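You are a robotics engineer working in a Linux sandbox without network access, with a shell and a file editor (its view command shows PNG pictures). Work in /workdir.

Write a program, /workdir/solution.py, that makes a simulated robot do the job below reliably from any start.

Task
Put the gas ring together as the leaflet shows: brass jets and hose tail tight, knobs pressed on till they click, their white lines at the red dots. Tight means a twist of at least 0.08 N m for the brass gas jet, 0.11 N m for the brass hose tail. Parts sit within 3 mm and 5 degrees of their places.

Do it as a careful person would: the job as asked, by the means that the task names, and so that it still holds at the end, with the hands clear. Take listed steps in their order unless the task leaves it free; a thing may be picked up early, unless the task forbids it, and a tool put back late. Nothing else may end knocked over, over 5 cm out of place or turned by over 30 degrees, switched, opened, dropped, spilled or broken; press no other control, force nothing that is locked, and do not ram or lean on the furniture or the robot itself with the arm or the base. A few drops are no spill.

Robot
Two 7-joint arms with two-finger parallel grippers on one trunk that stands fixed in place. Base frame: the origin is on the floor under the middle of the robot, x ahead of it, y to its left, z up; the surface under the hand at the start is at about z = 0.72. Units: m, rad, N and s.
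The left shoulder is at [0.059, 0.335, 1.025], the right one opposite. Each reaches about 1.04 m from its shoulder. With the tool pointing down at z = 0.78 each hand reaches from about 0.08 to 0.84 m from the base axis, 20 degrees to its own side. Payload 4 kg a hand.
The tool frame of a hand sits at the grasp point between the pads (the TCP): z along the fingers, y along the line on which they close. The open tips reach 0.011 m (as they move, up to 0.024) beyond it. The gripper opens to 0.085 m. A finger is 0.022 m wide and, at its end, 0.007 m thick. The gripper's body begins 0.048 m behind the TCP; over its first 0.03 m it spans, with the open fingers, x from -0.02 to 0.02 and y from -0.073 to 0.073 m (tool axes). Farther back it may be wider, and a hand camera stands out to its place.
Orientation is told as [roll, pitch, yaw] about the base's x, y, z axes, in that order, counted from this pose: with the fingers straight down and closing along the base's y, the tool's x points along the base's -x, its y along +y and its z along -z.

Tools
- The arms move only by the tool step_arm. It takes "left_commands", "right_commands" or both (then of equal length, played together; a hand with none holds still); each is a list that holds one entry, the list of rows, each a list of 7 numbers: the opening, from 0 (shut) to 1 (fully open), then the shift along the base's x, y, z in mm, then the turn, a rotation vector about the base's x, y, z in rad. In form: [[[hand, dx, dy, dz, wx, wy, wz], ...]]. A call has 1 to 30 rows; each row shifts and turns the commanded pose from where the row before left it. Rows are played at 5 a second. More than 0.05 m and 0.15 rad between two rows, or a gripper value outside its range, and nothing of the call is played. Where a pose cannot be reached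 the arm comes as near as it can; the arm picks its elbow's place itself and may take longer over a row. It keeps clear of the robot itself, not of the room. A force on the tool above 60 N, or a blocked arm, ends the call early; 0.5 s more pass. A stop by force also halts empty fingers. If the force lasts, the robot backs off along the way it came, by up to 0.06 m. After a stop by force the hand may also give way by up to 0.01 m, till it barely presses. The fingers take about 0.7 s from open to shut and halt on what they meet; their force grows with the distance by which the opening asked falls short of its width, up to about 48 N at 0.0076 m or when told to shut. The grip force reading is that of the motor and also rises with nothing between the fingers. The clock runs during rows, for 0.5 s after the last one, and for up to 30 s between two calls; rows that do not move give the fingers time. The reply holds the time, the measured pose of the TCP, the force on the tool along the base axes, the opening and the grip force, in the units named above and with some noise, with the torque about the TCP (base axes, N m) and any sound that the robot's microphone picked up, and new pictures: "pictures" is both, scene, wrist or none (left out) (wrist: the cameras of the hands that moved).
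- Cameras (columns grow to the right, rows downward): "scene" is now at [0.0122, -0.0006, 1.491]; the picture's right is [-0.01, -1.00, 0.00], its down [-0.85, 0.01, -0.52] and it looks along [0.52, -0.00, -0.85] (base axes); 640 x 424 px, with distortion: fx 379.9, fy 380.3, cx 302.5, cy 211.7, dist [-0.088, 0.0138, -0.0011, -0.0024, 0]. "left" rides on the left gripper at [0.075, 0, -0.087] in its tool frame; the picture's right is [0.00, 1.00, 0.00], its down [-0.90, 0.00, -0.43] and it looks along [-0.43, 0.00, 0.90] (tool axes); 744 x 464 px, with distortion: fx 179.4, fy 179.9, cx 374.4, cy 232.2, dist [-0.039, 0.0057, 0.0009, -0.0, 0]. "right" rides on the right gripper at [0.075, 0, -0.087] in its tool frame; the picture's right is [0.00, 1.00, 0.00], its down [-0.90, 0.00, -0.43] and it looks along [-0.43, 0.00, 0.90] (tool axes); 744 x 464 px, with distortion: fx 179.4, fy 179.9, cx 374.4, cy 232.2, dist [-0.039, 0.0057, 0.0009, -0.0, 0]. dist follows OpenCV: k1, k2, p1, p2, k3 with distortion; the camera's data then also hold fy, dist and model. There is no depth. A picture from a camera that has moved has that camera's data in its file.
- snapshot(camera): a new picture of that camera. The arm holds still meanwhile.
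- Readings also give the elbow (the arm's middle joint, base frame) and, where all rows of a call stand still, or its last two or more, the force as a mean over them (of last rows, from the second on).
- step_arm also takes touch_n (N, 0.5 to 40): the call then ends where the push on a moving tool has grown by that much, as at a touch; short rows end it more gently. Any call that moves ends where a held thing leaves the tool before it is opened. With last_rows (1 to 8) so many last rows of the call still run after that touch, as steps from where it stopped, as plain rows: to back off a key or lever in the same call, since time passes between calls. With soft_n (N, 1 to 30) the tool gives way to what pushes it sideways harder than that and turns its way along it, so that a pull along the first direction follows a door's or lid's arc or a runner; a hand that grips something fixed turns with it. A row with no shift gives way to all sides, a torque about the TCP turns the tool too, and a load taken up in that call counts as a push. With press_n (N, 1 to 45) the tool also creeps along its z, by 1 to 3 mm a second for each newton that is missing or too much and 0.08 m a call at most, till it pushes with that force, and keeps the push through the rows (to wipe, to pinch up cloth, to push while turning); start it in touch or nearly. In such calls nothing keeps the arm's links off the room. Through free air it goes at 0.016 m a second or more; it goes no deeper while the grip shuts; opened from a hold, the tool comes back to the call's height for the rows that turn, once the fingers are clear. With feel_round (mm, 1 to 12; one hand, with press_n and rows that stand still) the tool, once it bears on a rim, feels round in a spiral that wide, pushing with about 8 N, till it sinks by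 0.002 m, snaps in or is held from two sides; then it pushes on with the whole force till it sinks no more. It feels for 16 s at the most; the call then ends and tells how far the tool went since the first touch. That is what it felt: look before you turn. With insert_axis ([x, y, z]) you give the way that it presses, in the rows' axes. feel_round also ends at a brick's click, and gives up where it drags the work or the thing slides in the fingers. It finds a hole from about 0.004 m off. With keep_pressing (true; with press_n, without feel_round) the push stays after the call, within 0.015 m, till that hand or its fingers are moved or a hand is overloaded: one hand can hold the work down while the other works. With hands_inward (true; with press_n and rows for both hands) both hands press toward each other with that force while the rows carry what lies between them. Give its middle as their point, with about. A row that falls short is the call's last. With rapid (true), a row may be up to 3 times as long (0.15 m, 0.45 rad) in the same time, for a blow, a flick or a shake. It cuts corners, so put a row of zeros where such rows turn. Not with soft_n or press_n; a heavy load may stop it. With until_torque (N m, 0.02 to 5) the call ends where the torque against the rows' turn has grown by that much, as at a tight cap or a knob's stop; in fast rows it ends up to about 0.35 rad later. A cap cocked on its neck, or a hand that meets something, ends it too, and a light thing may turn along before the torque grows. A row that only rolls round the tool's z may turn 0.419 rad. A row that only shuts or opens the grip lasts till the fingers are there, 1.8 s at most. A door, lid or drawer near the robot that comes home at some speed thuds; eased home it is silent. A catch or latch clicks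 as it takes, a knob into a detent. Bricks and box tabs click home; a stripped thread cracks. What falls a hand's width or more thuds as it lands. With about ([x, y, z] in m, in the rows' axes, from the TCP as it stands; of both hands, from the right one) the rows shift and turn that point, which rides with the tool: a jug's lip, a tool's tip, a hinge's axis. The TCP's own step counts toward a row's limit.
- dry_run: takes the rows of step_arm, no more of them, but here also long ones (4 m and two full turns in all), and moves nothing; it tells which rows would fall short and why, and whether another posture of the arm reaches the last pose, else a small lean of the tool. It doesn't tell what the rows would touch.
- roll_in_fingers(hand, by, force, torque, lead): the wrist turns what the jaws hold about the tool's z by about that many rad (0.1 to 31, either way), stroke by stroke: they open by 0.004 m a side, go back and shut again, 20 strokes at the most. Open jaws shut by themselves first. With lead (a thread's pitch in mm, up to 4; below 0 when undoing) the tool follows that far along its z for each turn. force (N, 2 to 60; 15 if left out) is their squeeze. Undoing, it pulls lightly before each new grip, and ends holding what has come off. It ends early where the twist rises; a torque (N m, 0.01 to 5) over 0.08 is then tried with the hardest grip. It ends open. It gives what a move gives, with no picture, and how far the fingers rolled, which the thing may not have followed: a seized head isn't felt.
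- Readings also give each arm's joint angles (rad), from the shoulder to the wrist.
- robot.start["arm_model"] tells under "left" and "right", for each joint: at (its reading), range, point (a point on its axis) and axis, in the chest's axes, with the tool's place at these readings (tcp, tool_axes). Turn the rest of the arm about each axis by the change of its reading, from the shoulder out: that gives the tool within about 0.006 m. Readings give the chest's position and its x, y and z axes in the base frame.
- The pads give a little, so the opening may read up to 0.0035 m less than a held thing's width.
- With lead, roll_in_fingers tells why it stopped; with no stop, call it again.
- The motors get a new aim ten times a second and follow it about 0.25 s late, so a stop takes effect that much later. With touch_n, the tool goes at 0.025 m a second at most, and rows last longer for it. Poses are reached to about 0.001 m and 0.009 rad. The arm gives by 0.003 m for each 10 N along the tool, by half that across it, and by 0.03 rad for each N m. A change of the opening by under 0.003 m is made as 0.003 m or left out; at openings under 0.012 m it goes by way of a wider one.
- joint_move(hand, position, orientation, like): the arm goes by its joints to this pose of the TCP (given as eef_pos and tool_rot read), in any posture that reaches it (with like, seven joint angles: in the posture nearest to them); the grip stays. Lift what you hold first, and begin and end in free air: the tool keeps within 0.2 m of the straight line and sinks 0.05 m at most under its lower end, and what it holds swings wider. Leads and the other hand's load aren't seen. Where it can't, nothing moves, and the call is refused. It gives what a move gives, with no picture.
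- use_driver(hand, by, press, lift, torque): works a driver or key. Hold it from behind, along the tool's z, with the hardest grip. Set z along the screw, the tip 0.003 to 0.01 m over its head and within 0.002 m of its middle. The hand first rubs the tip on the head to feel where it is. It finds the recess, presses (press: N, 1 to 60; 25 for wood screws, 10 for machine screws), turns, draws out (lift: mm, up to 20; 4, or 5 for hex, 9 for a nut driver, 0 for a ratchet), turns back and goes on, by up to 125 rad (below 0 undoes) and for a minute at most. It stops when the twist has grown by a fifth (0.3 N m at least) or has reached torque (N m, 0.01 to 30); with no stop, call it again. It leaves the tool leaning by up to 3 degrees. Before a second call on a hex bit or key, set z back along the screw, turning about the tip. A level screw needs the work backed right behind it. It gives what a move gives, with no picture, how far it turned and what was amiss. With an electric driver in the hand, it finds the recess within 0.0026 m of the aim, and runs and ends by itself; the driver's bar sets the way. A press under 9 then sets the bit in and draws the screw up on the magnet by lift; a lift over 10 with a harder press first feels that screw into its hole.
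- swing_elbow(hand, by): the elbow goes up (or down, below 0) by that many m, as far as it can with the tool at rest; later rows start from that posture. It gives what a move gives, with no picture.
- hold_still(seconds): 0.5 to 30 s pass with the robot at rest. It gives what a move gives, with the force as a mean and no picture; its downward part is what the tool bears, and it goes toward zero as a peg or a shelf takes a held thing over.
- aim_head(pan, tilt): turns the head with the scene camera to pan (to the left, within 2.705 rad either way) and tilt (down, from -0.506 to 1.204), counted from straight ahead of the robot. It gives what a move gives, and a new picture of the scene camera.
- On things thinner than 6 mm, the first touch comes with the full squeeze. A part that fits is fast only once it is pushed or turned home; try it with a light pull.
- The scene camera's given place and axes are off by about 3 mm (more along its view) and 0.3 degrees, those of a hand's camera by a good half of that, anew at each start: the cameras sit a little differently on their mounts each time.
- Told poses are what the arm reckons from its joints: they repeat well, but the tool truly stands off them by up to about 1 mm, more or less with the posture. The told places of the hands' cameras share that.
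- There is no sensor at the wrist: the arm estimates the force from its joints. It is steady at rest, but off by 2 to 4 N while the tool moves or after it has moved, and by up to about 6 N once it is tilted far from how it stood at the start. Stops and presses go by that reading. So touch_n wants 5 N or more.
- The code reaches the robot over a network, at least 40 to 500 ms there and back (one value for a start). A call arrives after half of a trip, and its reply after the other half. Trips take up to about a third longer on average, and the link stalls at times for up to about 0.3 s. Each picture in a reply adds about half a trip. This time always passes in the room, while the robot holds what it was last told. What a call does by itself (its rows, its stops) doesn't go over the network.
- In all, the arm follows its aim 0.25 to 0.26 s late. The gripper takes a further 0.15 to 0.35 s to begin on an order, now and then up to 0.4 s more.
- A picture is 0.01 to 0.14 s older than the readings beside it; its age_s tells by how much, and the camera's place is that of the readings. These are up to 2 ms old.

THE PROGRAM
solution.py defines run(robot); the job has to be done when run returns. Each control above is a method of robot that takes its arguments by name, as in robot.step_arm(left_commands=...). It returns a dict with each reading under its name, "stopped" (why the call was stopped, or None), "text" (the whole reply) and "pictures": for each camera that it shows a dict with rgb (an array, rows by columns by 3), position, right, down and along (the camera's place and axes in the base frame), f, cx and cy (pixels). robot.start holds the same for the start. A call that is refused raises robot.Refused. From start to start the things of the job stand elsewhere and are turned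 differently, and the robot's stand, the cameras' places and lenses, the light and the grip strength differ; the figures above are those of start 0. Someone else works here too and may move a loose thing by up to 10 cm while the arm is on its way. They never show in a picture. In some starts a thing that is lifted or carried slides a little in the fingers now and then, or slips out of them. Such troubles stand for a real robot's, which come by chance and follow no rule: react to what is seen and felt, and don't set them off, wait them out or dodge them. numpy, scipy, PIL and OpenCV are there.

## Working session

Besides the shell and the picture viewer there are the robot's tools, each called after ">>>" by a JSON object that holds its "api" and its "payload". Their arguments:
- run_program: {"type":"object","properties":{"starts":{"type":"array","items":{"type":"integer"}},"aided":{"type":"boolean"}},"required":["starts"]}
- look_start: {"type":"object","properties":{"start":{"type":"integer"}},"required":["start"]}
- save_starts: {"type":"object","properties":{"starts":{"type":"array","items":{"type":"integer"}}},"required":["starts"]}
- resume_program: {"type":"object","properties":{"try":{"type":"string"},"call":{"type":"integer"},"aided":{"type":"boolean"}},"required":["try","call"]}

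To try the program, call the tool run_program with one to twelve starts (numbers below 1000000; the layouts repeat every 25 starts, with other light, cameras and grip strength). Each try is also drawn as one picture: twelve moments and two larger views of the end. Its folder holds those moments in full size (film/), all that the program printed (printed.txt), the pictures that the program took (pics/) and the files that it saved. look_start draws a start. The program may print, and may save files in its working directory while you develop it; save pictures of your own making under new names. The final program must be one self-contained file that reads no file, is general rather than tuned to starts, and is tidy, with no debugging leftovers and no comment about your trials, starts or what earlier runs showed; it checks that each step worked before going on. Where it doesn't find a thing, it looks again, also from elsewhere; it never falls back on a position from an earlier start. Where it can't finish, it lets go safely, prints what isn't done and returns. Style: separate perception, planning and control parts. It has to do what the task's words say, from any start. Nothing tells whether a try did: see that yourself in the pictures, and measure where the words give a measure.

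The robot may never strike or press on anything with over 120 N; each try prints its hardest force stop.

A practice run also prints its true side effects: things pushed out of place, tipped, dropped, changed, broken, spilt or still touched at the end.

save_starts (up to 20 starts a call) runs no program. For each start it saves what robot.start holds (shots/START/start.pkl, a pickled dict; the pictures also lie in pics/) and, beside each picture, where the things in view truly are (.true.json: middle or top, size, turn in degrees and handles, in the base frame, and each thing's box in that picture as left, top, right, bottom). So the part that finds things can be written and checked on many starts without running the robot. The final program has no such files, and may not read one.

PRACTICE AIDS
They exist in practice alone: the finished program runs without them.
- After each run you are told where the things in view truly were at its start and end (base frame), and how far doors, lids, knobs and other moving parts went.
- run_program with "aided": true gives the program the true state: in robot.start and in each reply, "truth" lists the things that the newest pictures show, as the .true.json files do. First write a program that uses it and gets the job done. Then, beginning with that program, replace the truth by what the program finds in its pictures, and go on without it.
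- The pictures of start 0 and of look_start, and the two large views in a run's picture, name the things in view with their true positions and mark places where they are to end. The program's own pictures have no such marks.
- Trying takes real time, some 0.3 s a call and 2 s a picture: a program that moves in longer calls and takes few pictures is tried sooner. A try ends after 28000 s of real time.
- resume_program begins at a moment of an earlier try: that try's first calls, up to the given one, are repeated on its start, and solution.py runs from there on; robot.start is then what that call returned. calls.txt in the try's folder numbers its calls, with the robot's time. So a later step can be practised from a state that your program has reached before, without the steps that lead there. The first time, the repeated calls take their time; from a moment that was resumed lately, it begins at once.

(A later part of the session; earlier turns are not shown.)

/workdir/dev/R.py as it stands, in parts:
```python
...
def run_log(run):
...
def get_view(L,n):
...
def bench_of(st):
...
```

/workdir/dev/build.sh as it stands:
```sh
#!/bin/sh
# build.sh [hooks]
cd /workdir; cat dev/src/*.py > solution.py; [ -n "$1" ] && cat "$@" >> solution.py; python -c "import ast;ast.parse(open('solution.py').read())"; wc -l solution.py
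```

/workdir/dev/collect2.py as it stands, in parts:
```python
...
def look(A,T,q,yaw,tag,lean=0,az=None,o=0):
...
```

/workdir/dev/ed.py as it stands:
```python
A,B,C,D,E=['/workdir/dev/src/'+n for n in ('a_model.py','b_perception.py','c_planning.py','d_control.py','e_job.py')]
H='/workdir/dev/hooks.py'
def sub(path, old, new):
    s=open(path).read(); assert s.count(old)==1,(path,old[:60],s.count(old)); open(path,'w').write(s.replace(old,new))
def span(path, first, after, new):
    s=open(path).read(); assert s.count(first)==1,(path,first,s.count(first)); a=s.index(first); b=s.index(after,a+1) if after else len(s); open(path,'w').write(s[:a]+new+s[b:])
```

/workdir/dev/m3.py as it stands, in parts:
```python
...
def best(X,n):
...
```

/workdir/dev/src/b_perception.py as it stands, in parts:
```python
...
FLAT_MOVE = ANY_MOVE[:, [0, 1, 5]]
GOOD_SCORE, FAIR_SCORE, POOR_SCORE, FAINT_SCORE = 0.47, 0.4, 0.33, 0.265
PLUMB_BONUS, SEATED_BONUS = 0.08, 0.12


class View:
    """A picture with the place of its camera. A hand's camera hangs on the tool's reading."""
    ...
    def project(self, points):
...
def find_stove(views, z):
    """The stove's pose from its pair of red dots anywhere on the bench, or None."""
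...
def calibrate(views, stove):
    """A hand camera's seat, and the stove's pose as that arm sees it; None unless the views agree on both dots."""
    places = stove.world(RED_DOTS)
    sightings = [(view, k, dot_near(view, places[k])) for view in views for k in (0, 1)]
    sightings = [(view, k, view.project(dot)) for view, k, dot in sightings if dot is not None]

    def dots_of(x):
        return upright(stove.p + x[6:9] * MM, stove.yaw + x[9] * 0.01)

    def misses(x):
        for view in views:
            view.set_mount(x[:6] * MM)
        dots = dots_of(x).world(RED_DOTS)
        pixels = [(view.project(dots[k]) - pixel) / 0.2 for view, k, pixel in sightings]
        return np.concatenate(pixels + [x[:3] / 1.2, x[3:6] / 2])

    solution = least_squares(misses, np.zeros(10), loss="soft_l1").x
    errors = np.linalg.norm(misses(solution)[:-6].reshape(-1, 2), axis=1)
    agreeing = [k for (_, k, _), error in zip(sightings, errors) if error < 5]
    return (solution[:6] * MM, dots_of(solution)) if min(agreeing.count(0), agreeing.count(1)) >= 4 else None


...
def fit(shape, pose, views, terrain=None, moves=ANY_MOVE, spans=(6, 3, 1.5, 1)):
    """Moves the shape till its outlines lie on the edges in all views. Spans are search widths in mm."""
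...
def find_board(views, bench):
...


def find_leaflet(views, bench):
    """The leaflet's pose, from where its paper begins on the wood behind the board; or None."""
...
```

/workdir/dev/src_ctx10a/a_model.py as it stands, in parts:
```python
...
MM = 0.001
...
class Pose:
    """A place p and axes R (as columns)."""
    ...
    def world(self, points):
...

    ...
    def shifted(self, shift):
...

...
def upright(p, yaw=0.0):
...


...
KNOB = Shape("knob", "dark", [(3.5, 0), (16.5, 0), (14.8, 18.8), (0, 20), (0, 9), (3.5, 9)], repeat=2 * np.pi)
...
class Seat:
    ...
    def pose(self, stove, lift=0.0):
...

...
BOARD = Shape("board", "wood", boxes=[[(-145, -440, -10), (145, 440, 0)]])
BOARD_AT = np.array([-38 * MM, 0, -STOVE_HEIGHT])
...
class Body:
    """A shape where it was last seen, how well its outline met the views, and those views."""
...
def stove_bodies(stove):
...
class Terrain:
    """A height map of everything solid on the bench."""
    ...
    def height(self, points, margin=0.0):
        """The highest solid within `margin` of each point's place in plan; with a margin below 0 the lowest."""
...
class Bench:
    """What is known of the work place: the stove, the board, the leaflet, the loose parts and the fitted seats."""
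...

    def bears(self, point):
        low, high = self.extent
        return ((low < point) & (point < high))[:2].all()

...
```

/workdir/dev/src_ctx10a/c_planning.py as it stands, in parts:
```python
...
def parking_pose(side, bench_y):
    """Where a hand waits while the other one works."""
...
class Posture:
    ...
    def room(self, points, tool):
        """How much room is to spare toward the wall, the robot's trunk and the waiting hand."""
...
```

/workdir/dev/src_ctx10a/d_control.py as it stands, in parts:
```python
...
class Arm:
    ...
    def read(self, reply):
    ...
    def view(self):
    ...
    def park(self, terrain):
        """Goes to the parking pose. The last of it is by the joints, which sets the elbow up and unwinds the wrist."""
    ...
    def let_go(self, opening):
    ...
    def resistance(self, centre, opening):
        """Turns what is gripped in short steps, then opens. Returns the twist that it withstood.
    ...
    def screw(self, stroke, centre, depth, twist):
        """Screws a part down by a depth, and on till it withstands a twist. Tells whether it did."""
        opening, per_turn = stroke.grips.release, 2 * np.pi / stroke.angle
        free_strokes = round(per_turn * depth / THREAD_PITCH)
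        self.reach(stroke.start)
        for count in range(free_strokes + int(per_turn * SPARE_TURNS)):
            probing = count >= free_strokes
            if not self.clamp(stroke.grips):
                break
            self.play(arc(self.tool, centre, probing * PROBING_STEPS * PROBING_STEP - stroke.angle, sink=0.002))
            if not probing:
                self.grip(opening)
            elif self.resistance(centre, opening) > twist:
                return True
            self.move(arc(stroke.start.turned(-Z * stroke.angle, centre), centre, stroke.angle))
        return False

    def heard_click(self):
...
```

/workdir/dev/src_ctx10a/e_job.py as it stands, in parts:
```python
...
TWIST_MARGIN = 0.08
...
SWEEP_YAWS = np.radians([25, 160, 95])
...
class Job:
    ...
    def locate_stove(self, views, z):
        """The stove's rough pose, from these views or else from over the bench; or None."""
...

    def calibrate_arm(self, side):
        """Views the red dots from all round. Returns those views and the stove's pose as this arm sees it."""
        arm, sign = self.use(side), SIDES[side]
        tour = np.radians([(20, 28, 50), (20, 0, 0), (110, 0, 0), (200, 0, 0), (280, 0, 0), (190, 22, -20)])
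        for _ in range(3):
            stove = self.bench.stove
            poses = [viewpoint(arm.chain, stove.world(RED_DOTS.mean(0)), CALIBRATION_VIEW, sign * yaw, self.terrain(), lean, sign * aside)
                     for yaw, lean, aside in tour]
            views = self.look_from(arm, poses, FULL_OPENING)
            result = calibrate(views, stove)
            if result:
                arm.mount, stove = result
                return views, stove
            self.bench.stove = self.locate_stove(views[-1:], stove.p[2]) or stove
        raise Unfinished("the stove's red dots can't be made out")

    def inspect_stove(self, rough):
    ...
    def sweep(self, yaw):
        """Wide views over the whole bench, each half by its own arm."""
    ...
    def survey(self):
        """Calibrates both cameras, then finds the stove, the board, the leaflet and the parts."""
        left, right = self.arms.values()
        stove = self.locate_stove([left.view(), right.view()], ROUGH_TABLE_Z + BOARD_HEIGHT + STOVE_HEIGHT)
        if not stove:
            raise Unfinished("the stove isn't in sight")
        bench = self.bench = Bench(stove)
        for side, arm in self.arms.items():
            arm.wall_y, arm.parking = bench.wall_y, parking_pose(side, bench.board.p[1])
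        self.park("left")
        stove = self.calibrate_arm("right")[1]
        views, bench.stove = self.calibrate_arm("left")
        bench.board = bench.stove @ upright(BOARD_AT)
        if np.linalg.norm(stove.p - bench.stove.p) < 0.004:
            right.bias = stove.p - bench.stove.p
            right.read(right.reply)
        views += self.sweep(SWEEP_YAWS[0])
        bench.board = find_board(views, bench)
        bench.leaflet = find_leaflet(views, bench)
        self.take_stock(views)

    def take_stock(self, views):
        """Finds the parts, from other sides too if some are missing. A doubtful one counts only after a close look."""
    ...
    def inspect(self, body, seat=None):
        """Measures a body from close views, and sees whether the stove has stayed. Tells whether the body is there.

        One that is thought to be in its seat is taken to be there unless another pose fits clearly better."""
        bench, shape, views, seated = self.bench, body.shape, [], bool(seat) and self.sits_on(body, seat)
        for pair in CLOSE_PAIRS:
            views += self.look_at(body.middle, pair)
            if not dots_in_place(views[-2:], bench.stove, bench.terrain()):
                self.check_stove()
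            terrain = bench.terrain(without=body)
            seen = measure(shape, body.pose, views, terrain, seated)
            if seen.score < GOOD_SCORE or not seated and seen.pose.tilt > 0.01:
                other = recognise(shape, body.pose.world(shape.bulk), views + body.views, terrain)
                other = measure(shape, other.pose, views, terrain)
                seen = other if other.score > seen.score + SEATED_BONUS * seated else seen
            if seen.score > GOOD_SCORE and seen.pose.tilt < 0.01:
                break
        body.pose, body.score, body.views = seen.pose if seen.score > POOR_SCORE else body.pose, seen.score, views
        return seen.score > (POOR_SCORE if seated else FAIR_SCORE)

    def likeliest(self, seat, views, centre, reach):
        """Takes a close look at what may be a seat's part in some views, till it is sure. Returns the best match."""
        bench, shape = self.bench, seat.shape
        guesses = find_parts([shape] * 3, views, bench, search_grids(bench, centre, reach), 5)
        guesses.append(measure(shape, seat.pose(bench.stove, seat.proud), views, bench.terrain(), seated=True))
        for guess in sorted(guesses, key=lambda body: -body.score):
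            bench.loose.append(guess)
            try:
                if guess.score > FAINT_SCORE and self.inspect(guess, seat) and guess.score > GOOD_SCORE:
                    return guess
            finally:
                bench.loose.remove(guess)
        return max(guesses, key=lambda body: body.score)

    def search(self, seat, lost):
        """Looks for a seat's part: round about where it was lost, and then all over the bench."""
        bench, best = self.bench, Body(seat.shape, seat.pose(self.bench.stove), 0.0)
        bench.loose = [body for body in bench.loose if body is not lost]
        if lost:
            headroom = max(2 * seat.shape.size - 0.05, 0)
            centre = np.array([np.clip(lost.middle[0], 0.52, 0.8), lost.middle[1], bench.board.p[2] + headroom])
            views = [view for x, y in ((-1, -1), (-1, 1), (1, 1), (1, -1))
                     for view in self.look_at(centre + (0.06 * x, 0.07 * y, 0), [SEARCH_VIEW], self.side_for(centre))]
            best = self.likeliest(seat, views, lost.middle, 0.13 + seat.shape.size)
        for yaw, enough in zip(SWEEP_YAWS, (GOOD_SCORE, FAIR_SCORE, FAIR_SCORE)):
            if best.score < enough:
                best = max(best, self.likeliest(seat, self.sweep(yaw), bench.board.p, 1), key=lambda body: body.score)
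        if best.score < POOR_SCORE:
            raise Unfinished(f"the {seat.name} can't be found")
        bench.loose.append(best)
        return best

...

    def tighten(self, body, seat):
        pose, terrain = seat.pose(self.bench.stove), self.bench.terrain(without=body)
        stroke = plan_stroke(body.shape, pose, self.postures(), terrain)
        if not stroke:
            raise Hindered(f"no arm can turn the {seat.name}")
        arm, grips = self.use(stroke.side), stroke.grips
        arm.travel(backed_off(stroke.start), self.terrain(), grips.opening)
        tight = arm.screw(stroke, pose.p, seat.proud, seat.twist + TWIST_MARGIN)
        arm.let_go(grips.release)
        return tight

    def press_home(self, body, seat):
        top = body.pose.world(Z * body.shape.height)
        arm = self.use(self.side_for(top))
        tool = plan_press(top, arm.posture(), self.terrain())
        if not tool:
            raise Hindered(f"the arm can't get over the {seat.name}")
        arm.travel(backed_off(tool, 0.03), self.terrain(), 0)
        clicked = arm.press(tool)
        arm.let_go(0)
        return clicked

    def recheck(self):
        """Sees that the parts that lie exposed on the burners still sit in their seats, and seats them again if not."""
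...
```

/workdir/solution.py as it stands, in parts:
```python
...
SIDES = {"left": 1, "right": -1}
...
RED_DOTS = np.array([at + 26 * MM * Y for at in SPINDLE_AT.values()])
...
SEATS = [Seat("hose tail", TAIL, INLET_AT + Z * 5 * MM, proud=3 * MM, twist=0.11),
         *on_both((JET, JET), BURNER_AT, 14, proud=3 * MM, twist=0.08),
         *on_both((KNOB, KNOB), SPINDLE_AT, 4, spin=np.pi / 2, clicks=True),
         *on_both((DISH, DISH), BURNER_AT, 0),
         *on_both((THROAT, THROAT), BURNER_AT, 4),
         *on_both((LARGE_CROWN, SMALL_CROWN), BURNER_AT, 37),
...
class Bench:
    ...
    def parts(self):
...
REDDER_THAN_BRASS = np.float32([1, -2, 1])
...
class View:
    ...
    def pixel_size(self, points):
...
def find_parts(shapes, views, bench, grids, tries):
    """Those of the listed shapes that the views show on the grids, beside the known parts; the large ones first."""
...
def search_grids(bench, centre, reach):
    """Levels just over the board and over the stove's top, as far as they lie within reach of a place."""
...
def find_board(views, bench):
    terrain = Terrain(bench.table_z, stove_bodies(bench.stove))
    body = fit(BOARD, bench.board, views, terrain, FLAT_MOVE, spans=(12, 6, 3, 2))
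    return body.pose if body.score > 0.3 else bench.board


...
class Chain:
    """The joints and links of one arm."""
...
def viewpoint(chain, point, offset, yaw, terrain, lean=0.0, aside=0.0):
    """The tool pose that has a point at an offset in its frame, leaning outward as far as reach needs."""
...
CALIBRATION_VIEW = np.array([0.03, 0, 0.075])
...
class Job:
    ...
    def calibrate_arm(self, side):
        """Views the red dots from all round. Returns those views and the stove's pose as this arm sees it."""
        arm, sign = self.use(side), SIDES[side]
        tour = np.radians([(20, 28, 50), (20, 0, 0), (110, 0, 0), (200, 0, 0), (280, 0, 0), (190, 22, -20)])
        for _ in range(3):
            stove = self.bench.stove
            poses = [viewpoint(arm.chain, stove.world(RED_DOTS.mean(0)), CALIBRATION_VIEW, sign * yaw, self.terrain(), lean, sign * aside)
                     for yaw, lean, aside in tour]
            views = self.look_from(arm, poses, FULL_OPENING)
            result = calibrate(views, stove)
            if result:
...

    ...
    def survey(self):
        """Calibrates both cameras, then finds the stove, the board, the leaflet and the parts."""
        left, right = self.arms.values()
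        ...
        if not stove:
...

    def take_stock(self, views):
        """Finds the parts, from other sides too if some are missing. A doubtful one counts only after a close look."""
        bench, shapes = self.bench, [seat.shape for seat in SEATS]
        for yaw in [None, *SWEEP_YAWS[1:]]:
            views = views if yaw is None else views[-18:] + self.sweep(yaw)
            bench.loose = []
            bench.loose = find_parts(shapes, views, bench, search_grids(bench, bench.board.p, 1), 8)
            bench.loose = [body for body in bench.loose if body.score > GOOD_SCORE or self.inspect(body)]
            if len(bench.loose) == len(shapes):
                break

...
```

```bash
cd /workdir && python - <<'E'
exec(open('/workdir/dev/ed.py').read())
sub(B,'''    errors = np.linalg.norm(misses(solution)[:-6].reshape(-1, 2), axis=1)
    agreeing = [k for (_, k, _), error in zip(sightings, errors) if error < 5]
    return (solution[:6] * MM, dots_of(solution)) if min(agreeing.count(0), agreeing.count(1)) >= 4 else None
''','''    errors = np.linalg.norm(misses(solution)[:-6].reshape(-1, 2), axis=1) * DOT_NOISE
    agreeing = [k for (_, k, _), error in zip(sightings, errors) if error < 1.5]
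    return (solution[:6] * MM, dots_of(solution)) if min(agreeing.count(0), agreeing.count(1)) >= 3 else None
''')
sub(B,'''(view.project(dots[k]) - pixel) / 0.2 for''','''(view.project(dots[k]) - pixel) / DOT_NOISE for''')
sub(B,'''PLUMB_BONUS, SEATED_BONUS = 0.08, 0.12
''','''PLUMB_BONUS, SEATED_BONUS = 0.08, 0.12
# How well a red dot's middle is found, in pixels.
DOT_NOISE = 0.2
''')
sub(E,'''    def calibrate_arm(self, side):''','''    def lay_out(self, stove):
        """Starts a picture of the bench from the stove's pose, and tells the arms where they have room."""
        self.bench = Bench(stove)
        for side, arm in self.arms.items():
            arm.wall_y, arm.parking = self.bench.wall_y, parking_pose(side, self.bench.board.p[1])

    def calibrate_arm(self, side):''')
sub(E,'''            result = calibrate(views, stove)
            if result:
                arm.mount, stove = result
                return views, stove
            self.bench.stove = self.locate_stove(views[-1:], stove.p[2]) or stove
''','''            result = calibrate(views, stove)
            if result:
                arm.mount, stove = result
                self.lay_out(stove)
                return views, stove
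            self.lay_out(self.locate_stove(views[-2:], stove.p[2]) or stove)
''')
sub(E,'''        bench = self.bench = Bench(stove)
        for side, arm in self.arms.items():
            arm.wall_y, arm.parking = bench.wall_y, parking_pose(side, bench.board.p[1])
        self.park("left")
        stove = self.calibrate_arm("right")[1]
        views, bench.stove = self.calibrate_arm("left")
        bench.board = bench.stove @ upright(BOARD_AT)
        if np.linalg.norm(stove.p - bench.stove.p) < 0.004:
            right.bias = stove.p - bench.stove.p
            right.read(right.reply)
        views += self.sweep(SWEEP_YAWS[0])
        bench.board = find_board(views, bench)
        bench.leaflet = find_leaflet(views, bench)
        self.take_stock(views)
''','''        self.lay_out(stove)
        self.park("left")
        _, seen_by_right = self.calibrate_arm("right")
        views, seen_by_left = self.calibrate_arm("left")
        if np.linalg.norm(seen_by_right.p - seen_by_left.p) < 0.004:
            right.bias = seen_by_right.p - seen_by_left.p
            right.read(right.reply)
        views += self.sweep(SWEEP_YAWS[0])
        self.bench.board = find_board(views, self.bench)
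        self.bench.leaflet = find_leaflet(views, self.bench)
        self.take_stock(views)
''')
sub(E,'''        One that is thought to be in its seat is taken to be there unless another pose fits clearly better."""''',
'''        One that is thought to be in its seat is taken to be there unless another pose fits clearly better. One
        that touches a part of its own colour has to match well, as that part's edges may pass for its own."""''')
sub(E,'''        return seen.score > (POOR_SCORE if seated else FAIR_SCORE)
''','''        return seen.score > (POOR_SCORE if seated else GOOD_SCORE if bench.touches_its_like(body) else FAIR_SCORE)
''')
sub(E,'''        """Takes a close look at what may be a seat's part in some views, till it is sure. Returns the best match."""''',
'''        """Takes a close look at what may be a seat's part in some views, till it is sure. Returns the best match,
        which scores 0 if nothing has stood up to that look."""''')
sub(E,'''                if guess.score > FAINT_SCORE and self.inspect(guess, seat) and guess.score > GOOD_SCORE:
                    return guess
            finally:
                bench.loose.remove(guess)
''','''                if guess.score < FAINT_SCORE or not self.inspect(guess, seat):
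                    guess.score = 0.0
            finally:
                bench.loose.remove(guess)
            if guess.score > GOOD_SCORE:
                break
''')
sub(E,'''        if best.score < POOR_SCORE:
            raise''','''        if not best.score:
            raise''')
sub(A,'''    def bears(self, point):''','''    def touches_its_like(self, body):
        """Whether, seen from above, another loose part of the same material comes within 3 mm of a body."""
        alike = [other for other in self.loose if other is not body and other.shape.material == body.shape.material]
        return Terrain(0.0, alike).height(body.pose.world(body.shape.sparse), 3 * MM).any()

    def bears(self, point):''')
E
cat > dev/t46.py <<'E'
exec(open('/workdir/dev/R.py').read())
import re
for run in ('022_start174','022_start177'):
    L=run_log(run)
    st=[s for s in L['states'] if 'search' in s and 'knob' in s['search']['seat']]
    B=bench_of(st[0] if run.endswith('4') else st[-1])
    for l in open(f'/workdir/runs/{run}/log.txt'):
        m=re.match(r'\[(\d+) \d+\] inspect (\w+) \[(.*?)\] knob \[(.*?)\] tilt (\d+) yaw \S+ score (\S+)',l)
        if m and .35<float(m[6])<.47:
            p=np.array([float(x) for x in m[4].split()])/1000
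            b=Body(KNOB,upright(p-KNOB.middle))
            print(run,m[1],m[4],m[6],B.touches_its_like(b))
E
python dev/t46.py | sed -E 's/ +/ /g' | awk '{print $1,$(NF-1),$NF}' | sort | uniq -c
cat > dev/t47.py <<'E'
exec(open('/workdir/dev/R.py').read())
L=run_log('022_start172')
vs=[get_view(L,n) for n in range(8)]
s=find_stove(vs[-2:],.772); print(s.p*1000,np.degrees(s.yaw)); c=calibrate(vs[2:],s); print(c[0]*1000,c[1].p*1000,np.degrees(c[1].yaw))
print(calibrate([],s), calibrate(vs[2:],s.shifted(X*.05)))
E
python dev/t47.py
```

```text
      3 022_start174 0.36 True
      2 022_start174 0.37 True
      2 022_start174 0.38 True
      1 022_start174 0.39 True
      7 022_start177 0.36 True
     10 022_start177 0.37 True
      6 022_start177 0.38 True
      4 022_start177 0.39 True
      3 022_start177 0.40 True
      1 022_start177 0.41 True
[692.86  45.15 772.  ] 0.060449527945324134
[ 1.75 -0.24 -1.6   0.04  0.24  0.04] [692.92  43.76 772.56] 0.03822542258614701
None None
```

```bash
cd /workdir; head -c 1500 runs/022_start180/calls.txt; cat > dev/t48.py <<'E'
exec(open('/workdir/dev/R.py').read())
for r in sorted(glob.glob('/workdir/runs/02*')):
    r=os.path.basename(r)
    L=run_log(r); st=L['states'][0]
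    n=next(i for i,e in enumerate(L['views']) if e['call']>st['call'])
    vs=[get_view(L,k) for k in range(8,min(n,32))]
    B=Bench(Pose(*st['stove']))
    t=Terrain(B.table_z, stove_bodies(B.stove))
    b=fit(BOARD, B.board, vs, t, FLAT_MOVE, spans=(12, 6, 3, 2))
    print(r,round(b.score,2),(b.pose.p-B.board.p)*1000,flush=True)
E
python dev/t48.py
```

```text
1 3.4 s step_arm
2 6.3 s joint_move
3 9.2 s step_arm
4 11.3 s step_arm
5 15.1 s step_arm
6 18.9 s step_arm
7 22.5 s step_arm
8 26.2 s step_arm
9 29.9 s step_arm
10 33.2 s joint_move
11 36.7 s step_arm
12 38.8 s step_arm
13 42.6 s step_arm
14 46.4 s step_arm
15 49.8 s step_arm
16 53.5 s step_arm
17 59.4 s step_arm
18 61.6 s step_arm
19 63.7 s step_arm
20 65.7 s step_arm
21 67.9 s step_arm
22 70.0 s step_arm
23 72.2 s step_arm
24 74.4 s step_arm
25 76.8 s step_arm
26 79.8 s step_arm
27 83.4 s step_arm
28 85.7 s step_arm
29 87.9 s step_arm
30 89.9 s step_arm
31 92.0 s step_arm
32 94.2 s step_arm
33 96.4 s step_arm
34 98.5 s step_arm
35 100.9 s step_arm
36 133.9 s step_arm
37 138.7 s step_arm
38 141.7 s step_arm
39 143.1 s step_arm
40 144.7 s step_arm
41 147.2 s step_arm
42 148.6 s step_arm
43 150.0 s step_arm
44 151.2 s step_arm
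45 152.2 s step_arm
46 153.4 s step_arm
47 156.8 s step_arm
48 159.6 s step_arm
49 161.8 s step_arm
50 163.8 s step_arm
51 166.0 s step_arm
52 173.0 s step_arm
53 175.4 s step_arm
54 178.2 s step_arm
55 182.1 s step_arm
56 185.0 s step_arm
57 186.4 s step_arm
58 188.0 s step_arm
59 191.4 s step_arm
60 194.4 s step_arm
61 195.8 s step_arm
62 197.3 s step_arm
63 198.5 s step_arm
64 199.5 s step_arm
65 200.7 s step_arm
66 204.9 s step_arm
67 208.8 s step_arm
68 211.0 s step_arm
69 213.2 s step_arm
70 215.4 s step_arm
71 222.2 s step_arm
72 224.5 s step_arm
73 227.3 s step_arm
74 229.5 s step_arm
75 236.6 s step_arm
76 239.6 s step_arm
77 241.0 s step_arm
78020_start144 0.51 [ 0.1  -0.28  0.  ]
020_start145 0.5 [-0.14 -0.36  0.  ]
020_start149 0.52 [0.41 0.18 0.  ]
020_start151 0.47 [ 0.1  -0.29  0.  ]
020_start153 0.52 [ 0.35 -0.82  0.  ]
020_start160 0.46 [ 0.05 -0.47  0.  ]
021_start162 0.51 [ 0.48 -0.62  0.  ]
021_start163 0.52 [ 0.88 -0.19  0.  ]
021_start166 0.46 [-0.04 -0.64  0.  ]
021_start167 0.56 [0.06 0.11 0.  ]
021_start169 0.49 [ 0.18 -0.24  0.  ]
021_start171 0.52 [-0.29 -0.34  0.  ]
022_start172 0.5 [ 1.   -0.98  0.  ]
022_start174 0.47 [0.31 0.82 0.  ]
022_start177 0.52 [ 0.25 -0.8   0.  ]
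022_start180 0.45 [ 0.37 -0.44  0.  ]
```

```bash
cd /workdir && python - <<'E'
exec(open('/workdir/dev/ed.py').read())
sub(B,'''    terrain = Terrain(bench.table_z, stove_bodies(bench.stove))
    body = fit(BOARD, bench.board, views, terrain, FLAT_MOVE, spans=(12, 6, 3, 2))
    return body.pose if body.score > 0.3 else bench.board
''','''    """The pose of the board round the stove, from its edges."""
    terrain = Terrain(bench.table_z, stove_bodies(bench.stove))
    return fit(BOARD, bench.board, views, terrain, FLAT_MOVE, spans=(12, 6, 3, 2)).pose
''')
sub(E,'''        views += self.sweep(SWEEP_YAWS[0])
        self.bench.board = find_board(views, self.bench)
        self.bench.leaflet = find_leaflet(views, self.bench)
        self.take_stock(views)
''','''        self.take_stock(views)
''')
sub(E,'''        """Calibrates both cameras, then finds the stove, the board, the leaflet and the parts."""''','''        """Finds the stove, calibrates both cameras on it, and takes stock of the bench."""''')
sub(E,'''        """Finds the parts, from other sides too if some are missing. A doubtful one counts only after a close look."""
        bench, shapes = self.bench, [seat.shape for seat in SEATS]
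        for yaw in [None, *SWEEP_YAWS[1:]]:
            views = views if yaw is None else views[-18:] + self.sweep(yaw)
            bench.loose = []
''','''        """Finds the board, the leaflet and the parts, from other sides too if something is missing.
        A doubtful part counts only after a close look."""
        bench, shapes = self.bench, [seat.shape for seat in SEATS]
        for yaw in SWEEP_YAWS:
            earlier, views = views, self.sweep(yaw)
            all_views, bench.loose = earlier + views, []
            bench.board = find_board(all_views, bench)
            bench.leaflet = bench.leaflet or find_leaflet(all_views, bench)
''')
sub(E,'''find_parts(shapes, views, bench, search_grids(bench, bench.board.p, 1), 8)''','''find_parts(shapes, all_views, bench, search_grids(bench, bench.board.p, 1), 8)''')
sub(E,'''            if len(bench.loose) == len(shapes):
                break''','''            if bench.leaflet and len(bench.loose) == len(shapes):
                break''')
E
dev/build.sh && python -m pyflakes solution.py 2>&1 | head; python - <<'E'
import ast,re,collections
src=open('/workdir/solution.py').read(); t=ast.parse(src)
names=set()
for n in ast.walk(t):
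    if isinstance(n,(ast.FunctionDef,ast.ClassDef)): names.add(n.name)
for n in t.body:
    if isinstance(n,ast.Assign):
        for x in ast.walk(n.targets[0]):
            if isinstance(x,ast.Name): names.add(x.id)
print([n for n in names if len(re.findall(r'\b'+n+r'\b',src))<2])
# unused locals / args
for f in ast.walk(t):
    if isinstance(f,ast.FunctionDef):
        st=collections.Counter(); ld=collections.Counter()
        for x in ast.walk(f):
            if isinstance(x,ast.Name): (ld if isinstance(x.ctx,ast.Load) else st)[x.id]+=1
        for a in f.args.args: st[a.arg]+=1
        u=[k for k in st if not ld[k] and k not in('_','self')]
        if u: print(f.name,u)
attrs=collections.Counter(x.attr for x in ast.walk(t) if isinstance(x,ast.Attribute) and isinstance(x.ctx,ast.Load))
print({x.attr for x in ast.walk(t) if isinstance(x,ast.Attribute) and isinstance(x.ctx,ast.Store) and not attrs[x.attr]})
print(max(map(len,src.split('\n'))), sum(len(l)>125 for l in src.split('\n')))
E
grep -n 'open(\|print(' solution.py
```

```text
1997 solution.py
python3.13: No module named pyflakes
['__matmul__', 'run']
shows_bore ['shape']
shows_no_line ['shape']
set()
138 4
1993:        print("The gas ring is put together.")
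1995:        print(f"Stopped, because {reason}. Not fitted:", ", ".join(job.undone()))
```

```bash
cd /workdir && awk 'length>125{print FILENAME": "FNR": "$0}' dev/src/*.py; python - <<'E'
exec(open('/workdir/dev/ed.py').read())
sub(D,'''        """Screws a part down by a depth, and on till it withstands a twist. Tells whether it did."""''',
'''        """Screws a part down by a depth, and on till it withstands a twist. Returns what it withstood, or None."""''')
sub(D,'''            elif self.resistance(centre, opening) > twist:
                return True
''','''            elif (withstood := self.resistance(centre, opening)) > twist:
                return withstood
''')
sub(D,'''centre), centre, stroke.angle))
        return False
''','''centre), centre, stroke.angle))
        return None
''')
sub(E,'''    def tighten(self, body, seat):
''','''    def tighten(self, body, seat):
        """Screws a part home. Tells whether it is tight."""
''')
sub(E,'''        tight = arm.screw(stroke, pose.p, seat.proud, seat.twist + TWIST_MARGIN)
        arm.let_go(grips.release)
        return tight
''','''        twist = arm.screw(stroke, pose.p, seat.proud, seat.twist + TWIST_MARGIN)
        arm.let_go(grips.release)
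        print(f"The {seat.name}", f"is tight: it withstands {twist:.2f} N m." if twist else "isn't tight yet.")
        return bool(twist)
''')
sub(E,'''    def press_home(self, body, seat):
''','''    def press_home(self, body, seat):
        """Presses a part on. Tells whether it has clicked."""
''')
sub(E,'''        arm.let_go(0)
        return clicked
''','''        arm.let_go(0)
        print(f"The {seat.name}", "has clicked home." if clicked else "hasn't clicked yet.")
        return clicked
''')
E
```

```text
dev/src/b_perception.py: 102:         vivid = rgb[distance < 2 * MM].mean(0) / white @ REDDER_THAN_BRASS > (0.2 if view.pixel_size(centre) < 1.3 * MM else 0.04)
dev/src/d_control.py: 32:         self.chain = Chain(start["arm_model"][side], Pose(np.array(start["chest position"]), np.array(start["chest axes"]).T))
dev/src/e_job.py: 53:         return min(SIDES, key=lambda side: np.linalg.norm(self.arms[side].chain.shoulder - point) - 0.1 * (side in self.working))
dev/src/e_job.py: 99:             poses = [viewpoint(arm.chain, stove.world(RED_DOTS.mean(0)), CALIBRATION_VIEW, sign * yaw, self.terrain(), lean, sign * aside)
```

```bash
cd /workdir && python - <<'E'
exec(open('/workdir/dev/ed.py').read())
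sub(B,'''        vivid = rgb[distance < 2 * MM].mean(0) / white @ REDDER_THAN_BRASS > (0.2 if view.pixel_size(centre) < 1.3 * MM else 0.04)
''','''        least_redness = 0.2 if view.pixel_size(centre) < 1.3 * MM else 0.04
        vivid = rgb[distance < 2 * MM].mean(0) / white @ REDDER_THAN_BRASS > least_redness
''')
sub(D,'''        self.chain = Chain(start["arm_model"][side], Pose(np.array(start["chest position"]), np.array(start["chest axes"]).T))
''','''        chest = Pose(np.array(start["chest position"]), np.array(start["chest axes"]).T)
        self.chain = Chain(start["arm_model"][side], chest)
''')
sub(E,'''        return min(SIDES, key=lambda side: np.linalg.norm(self.arms[side].chain.shoulder - point) - 0.1 * (side in self.working))
''','''        distances = {side: np.linalg.norm(arm.chain.shoulder - point) for side, arm in self.arms.items()}
        return min(SIDES, key=lambda side: distances[side] - 0.1 * (side in self.working))
''')
sub(E,'''            stove = self.bench.stove
            poses = [viewpoint(arm.chain, stove.world(RED_DOTS.mean(0)), CALIBRATION_VIEW, sign * yaw, self.terrain(), lean, sign * aside)
''','''            stove, terrain = self.bench.stove, self.terrain()
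            between_dots = stove.world(RED_DOTS.mean(0))
            poses = [viewpoint(arm.chain, between_dots, CALIBRATION_VIEW, sign * yaw, terrain, lean, sign * aside)
''')
E
dev/build.sh && awk 'length>125' solution.py; rm -rf dev/src_ctx10b; cp -r dev/src dev/src_ctx10b; md5sum solution.py; sed -n '/def lay_out/,/def inspect_stove/p;/def survey/,/def part_for/p' solution.py
```

```text
2005 solution.py
658c46813abce1eaf10cdd712d360e67  solution.py
    def lay_out(self, stove):
        """Starts a picture of the bench from the stove's pose, and tells the arms where they have room."""
        self.bench = Bench(stove)
        for side, arm in self.arms.items():
            arm.wall_y, arm.parking = self.bench.wall_y, parking_pose(side, self.bench.board.p[1])

    def calibrate_arm(self, side):
        """Views the red dots from all round. Returns those views and the stove's pose as this arm sees it."""
        arm, sign = self.use(side), SIDES[side]
        tour = np.radians([(20, 28, 50), (20, 0, 0), (110, 0, 0), (200, 0, 0), (280, 0, 0), (190, 22, -20)])
        for _ in range(3):
            stove, terrain = self.bench.stove, self.terrain()
            between_dots = stove.world(RED_DOTS.mean(0))
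            poses = [viewpoint(arm.chain, between_dots, CALIBRATION_VIEW, sign * yaw, terrain, lean, sign * aside)
                     for yaw, lean, aside in tour]
            views = self.look_from(arm, poses, FULL_OPENING)
            result = calibrate(views, stove)
            if result:
                arm.mount, stove = result
                self.lay_out(stove)
                return views, stove
            self.lay_out(self.locate_stove(views[-2:], stove.p[2]) or stove)
        raise Unfinished("the stove's red dots can't be made out")

    def inspect_stove(self, rough):
    def survey(self):
        """Finds the stove, calibrates both cameras on it, and takes stock of the bench."""
        left, right = self.arms.values()
        stove = self.locate_stove([left.view(), right.view()], ROUGH_TABLE_Z + BOARD_HEIGHT + STOVE_HEIGHT)
        if not stove:
            raise Unfinished("the stove isn't in sight")
        self.lay_out(stove)
        self.park("left")
        _, seen_by_right = self.calibrate_arm("right")
        views, seen_by_left = self.calibrate_arm("left")
        if np.linalg.norm(seen_by_right.p - seen_by_left.p) < 0.004:
            right.bias = seen_by_right.p - seen_by_left.p
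            right.read(right.reply)
        self.take_stock(views)

    def take_stock(self, views):
        """Finds the board, the leaflet and the parts, from other sides too if something is missing.
        A doubtful part counts only after a close look."""
        bench, shapes = self.bench, [seat.shape for seat in SEATS]
        for yaw in SWEEP_YAWS:
            earlier, views = views, self.sweep(yaw)
            all_views, bench.loose = earlier + views, []
            bench.board = find_board(all_views, bench)
            bench.leaflet = bench.leaflet or find_leaflet(all_views, bench)
            bench.loose = find_parts(shapes, all_views, bench, search_grids(bench, bench.board.p, 1), 8)
            bench.loose = [body for body in bench.loose if body.score > GOOD_SCORE or self.inspect(body)]
            if bench.leaflet and len(bench.loose) == len(shapes):
                break

    def inspect(self, body, seat=None):
        """Measures a body from close views, and sees whether the stove has stayed. Tells whether the body is there.

        One that is thought to be in its seat is taken to be there unless another pose fits clearly better. One
        that touches a part of its own colour has to match well, as that part's edges may pass for its own."""
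        bench, shape, views, seated = self.bench, body.shape, [], bool(seat) and self.sits_on(body, seat)
        for pair in CLOSE_PAIRS:
            views += self.look_at(body.middle, pair)
            if not dots_in_place(views[-2:], bench.stove, bench.terrain()):
                self.check_stove()
            terrain = bench.terrain(without=body)
            seen = measure(shape, body.pose, views, terrain, seated)
            if seen.score < GOOD_SCORE or not seated and seen.pose.tilt > 0.01:
                other = recognise(shape, body.pose.world(shape.bulk), views + body.views, terrain)
                other = measure(shape, other.pose, views, terrain)
                seen = other if other.score > seen.score + SEATED_BONUS * seated else seen
            if seen.score > GOOD_SCORE and seen.pose.tilt < 0.01:
                break
        body.pose, body.score, body.views = seen.pose if seen.score > POOR_SCORE else body.pose, seen.score, views
        return seen.score > (POOR_SCORE if seated else GOOD_SCORE if bench.touches_its_like(body) else FAIR_SCORE)

    def likeliest(self, seat, views, centre, reach):
        """Takes a close look at what may be a seat's part in some views, till it is sure. Returns the best match,
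        which scores 0 if nothing has stood up to that look."""
        bench, shape = self.bench, seat.shape
        guesses = find_parts([shape] * 3, views, bench, search_grids(bench, centre, reach), 5)
        guesses.append(measure(shape, seat.pose(bench.stove, seat.proud), views, bench.terrain(), seated=True))
        for guess in sorted(guesses, key=lambda body: -body.score):
            bench.loose.append(guess)
            try:
                if guess.score < FAINT_SCORE or not self.inspect(guess, seat):
                    guess.score = 0.0
            finally:
                bench.loose.remove(guess)
            if guess.score > GOOD_SCORE:
                break
        return max(guesses, key=lambda body: body.score)

    def search(self, seat, lost):
        """Looks for a seat's part: round about where it was lost, and then all over the bench."""
        bench, best = self.bench, Body(seat.shape, seat.pose(self.bench.stove), 0.0)
        bench.loose = [body for body in bench.loose if body is not lost]
        if lost:
            headroom = max(2 * seat.shape.size - 0.05, 0)
            centre = np.array([np.clip(lost.middle[0], 0.52, 0.8), lost.middle[1], bench.board.p[2] + headroom])
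            views = [view for x, y in ((-1, -1), (-1, 1), (1, 1), (1, -1))
                     for view in self.look_at(centre + (0.06 * x, 0.07 * y, 0), [SEARCH_VIEW], self.side_for(centre))]
            best = self.likeliest(seat, views, lost.middle, 0.13 + seat.shape.size)
        for yaw, enough in zip(SWEEP_YAWS, (GOOD_SCORE, FAIR_SCORE, FAIR_SCORE)):
            if best.score < enough:
                best = max(best, self.likeliest(seat, self.sweep(yaw), bench.board.p, 1), key=lambda body: body.score)
        if not best.score:
            raise Unfinished(f"the {seat.name} can't be found")
        bench.loose.append(best)
        return best

    def part_for(self, seat):
```

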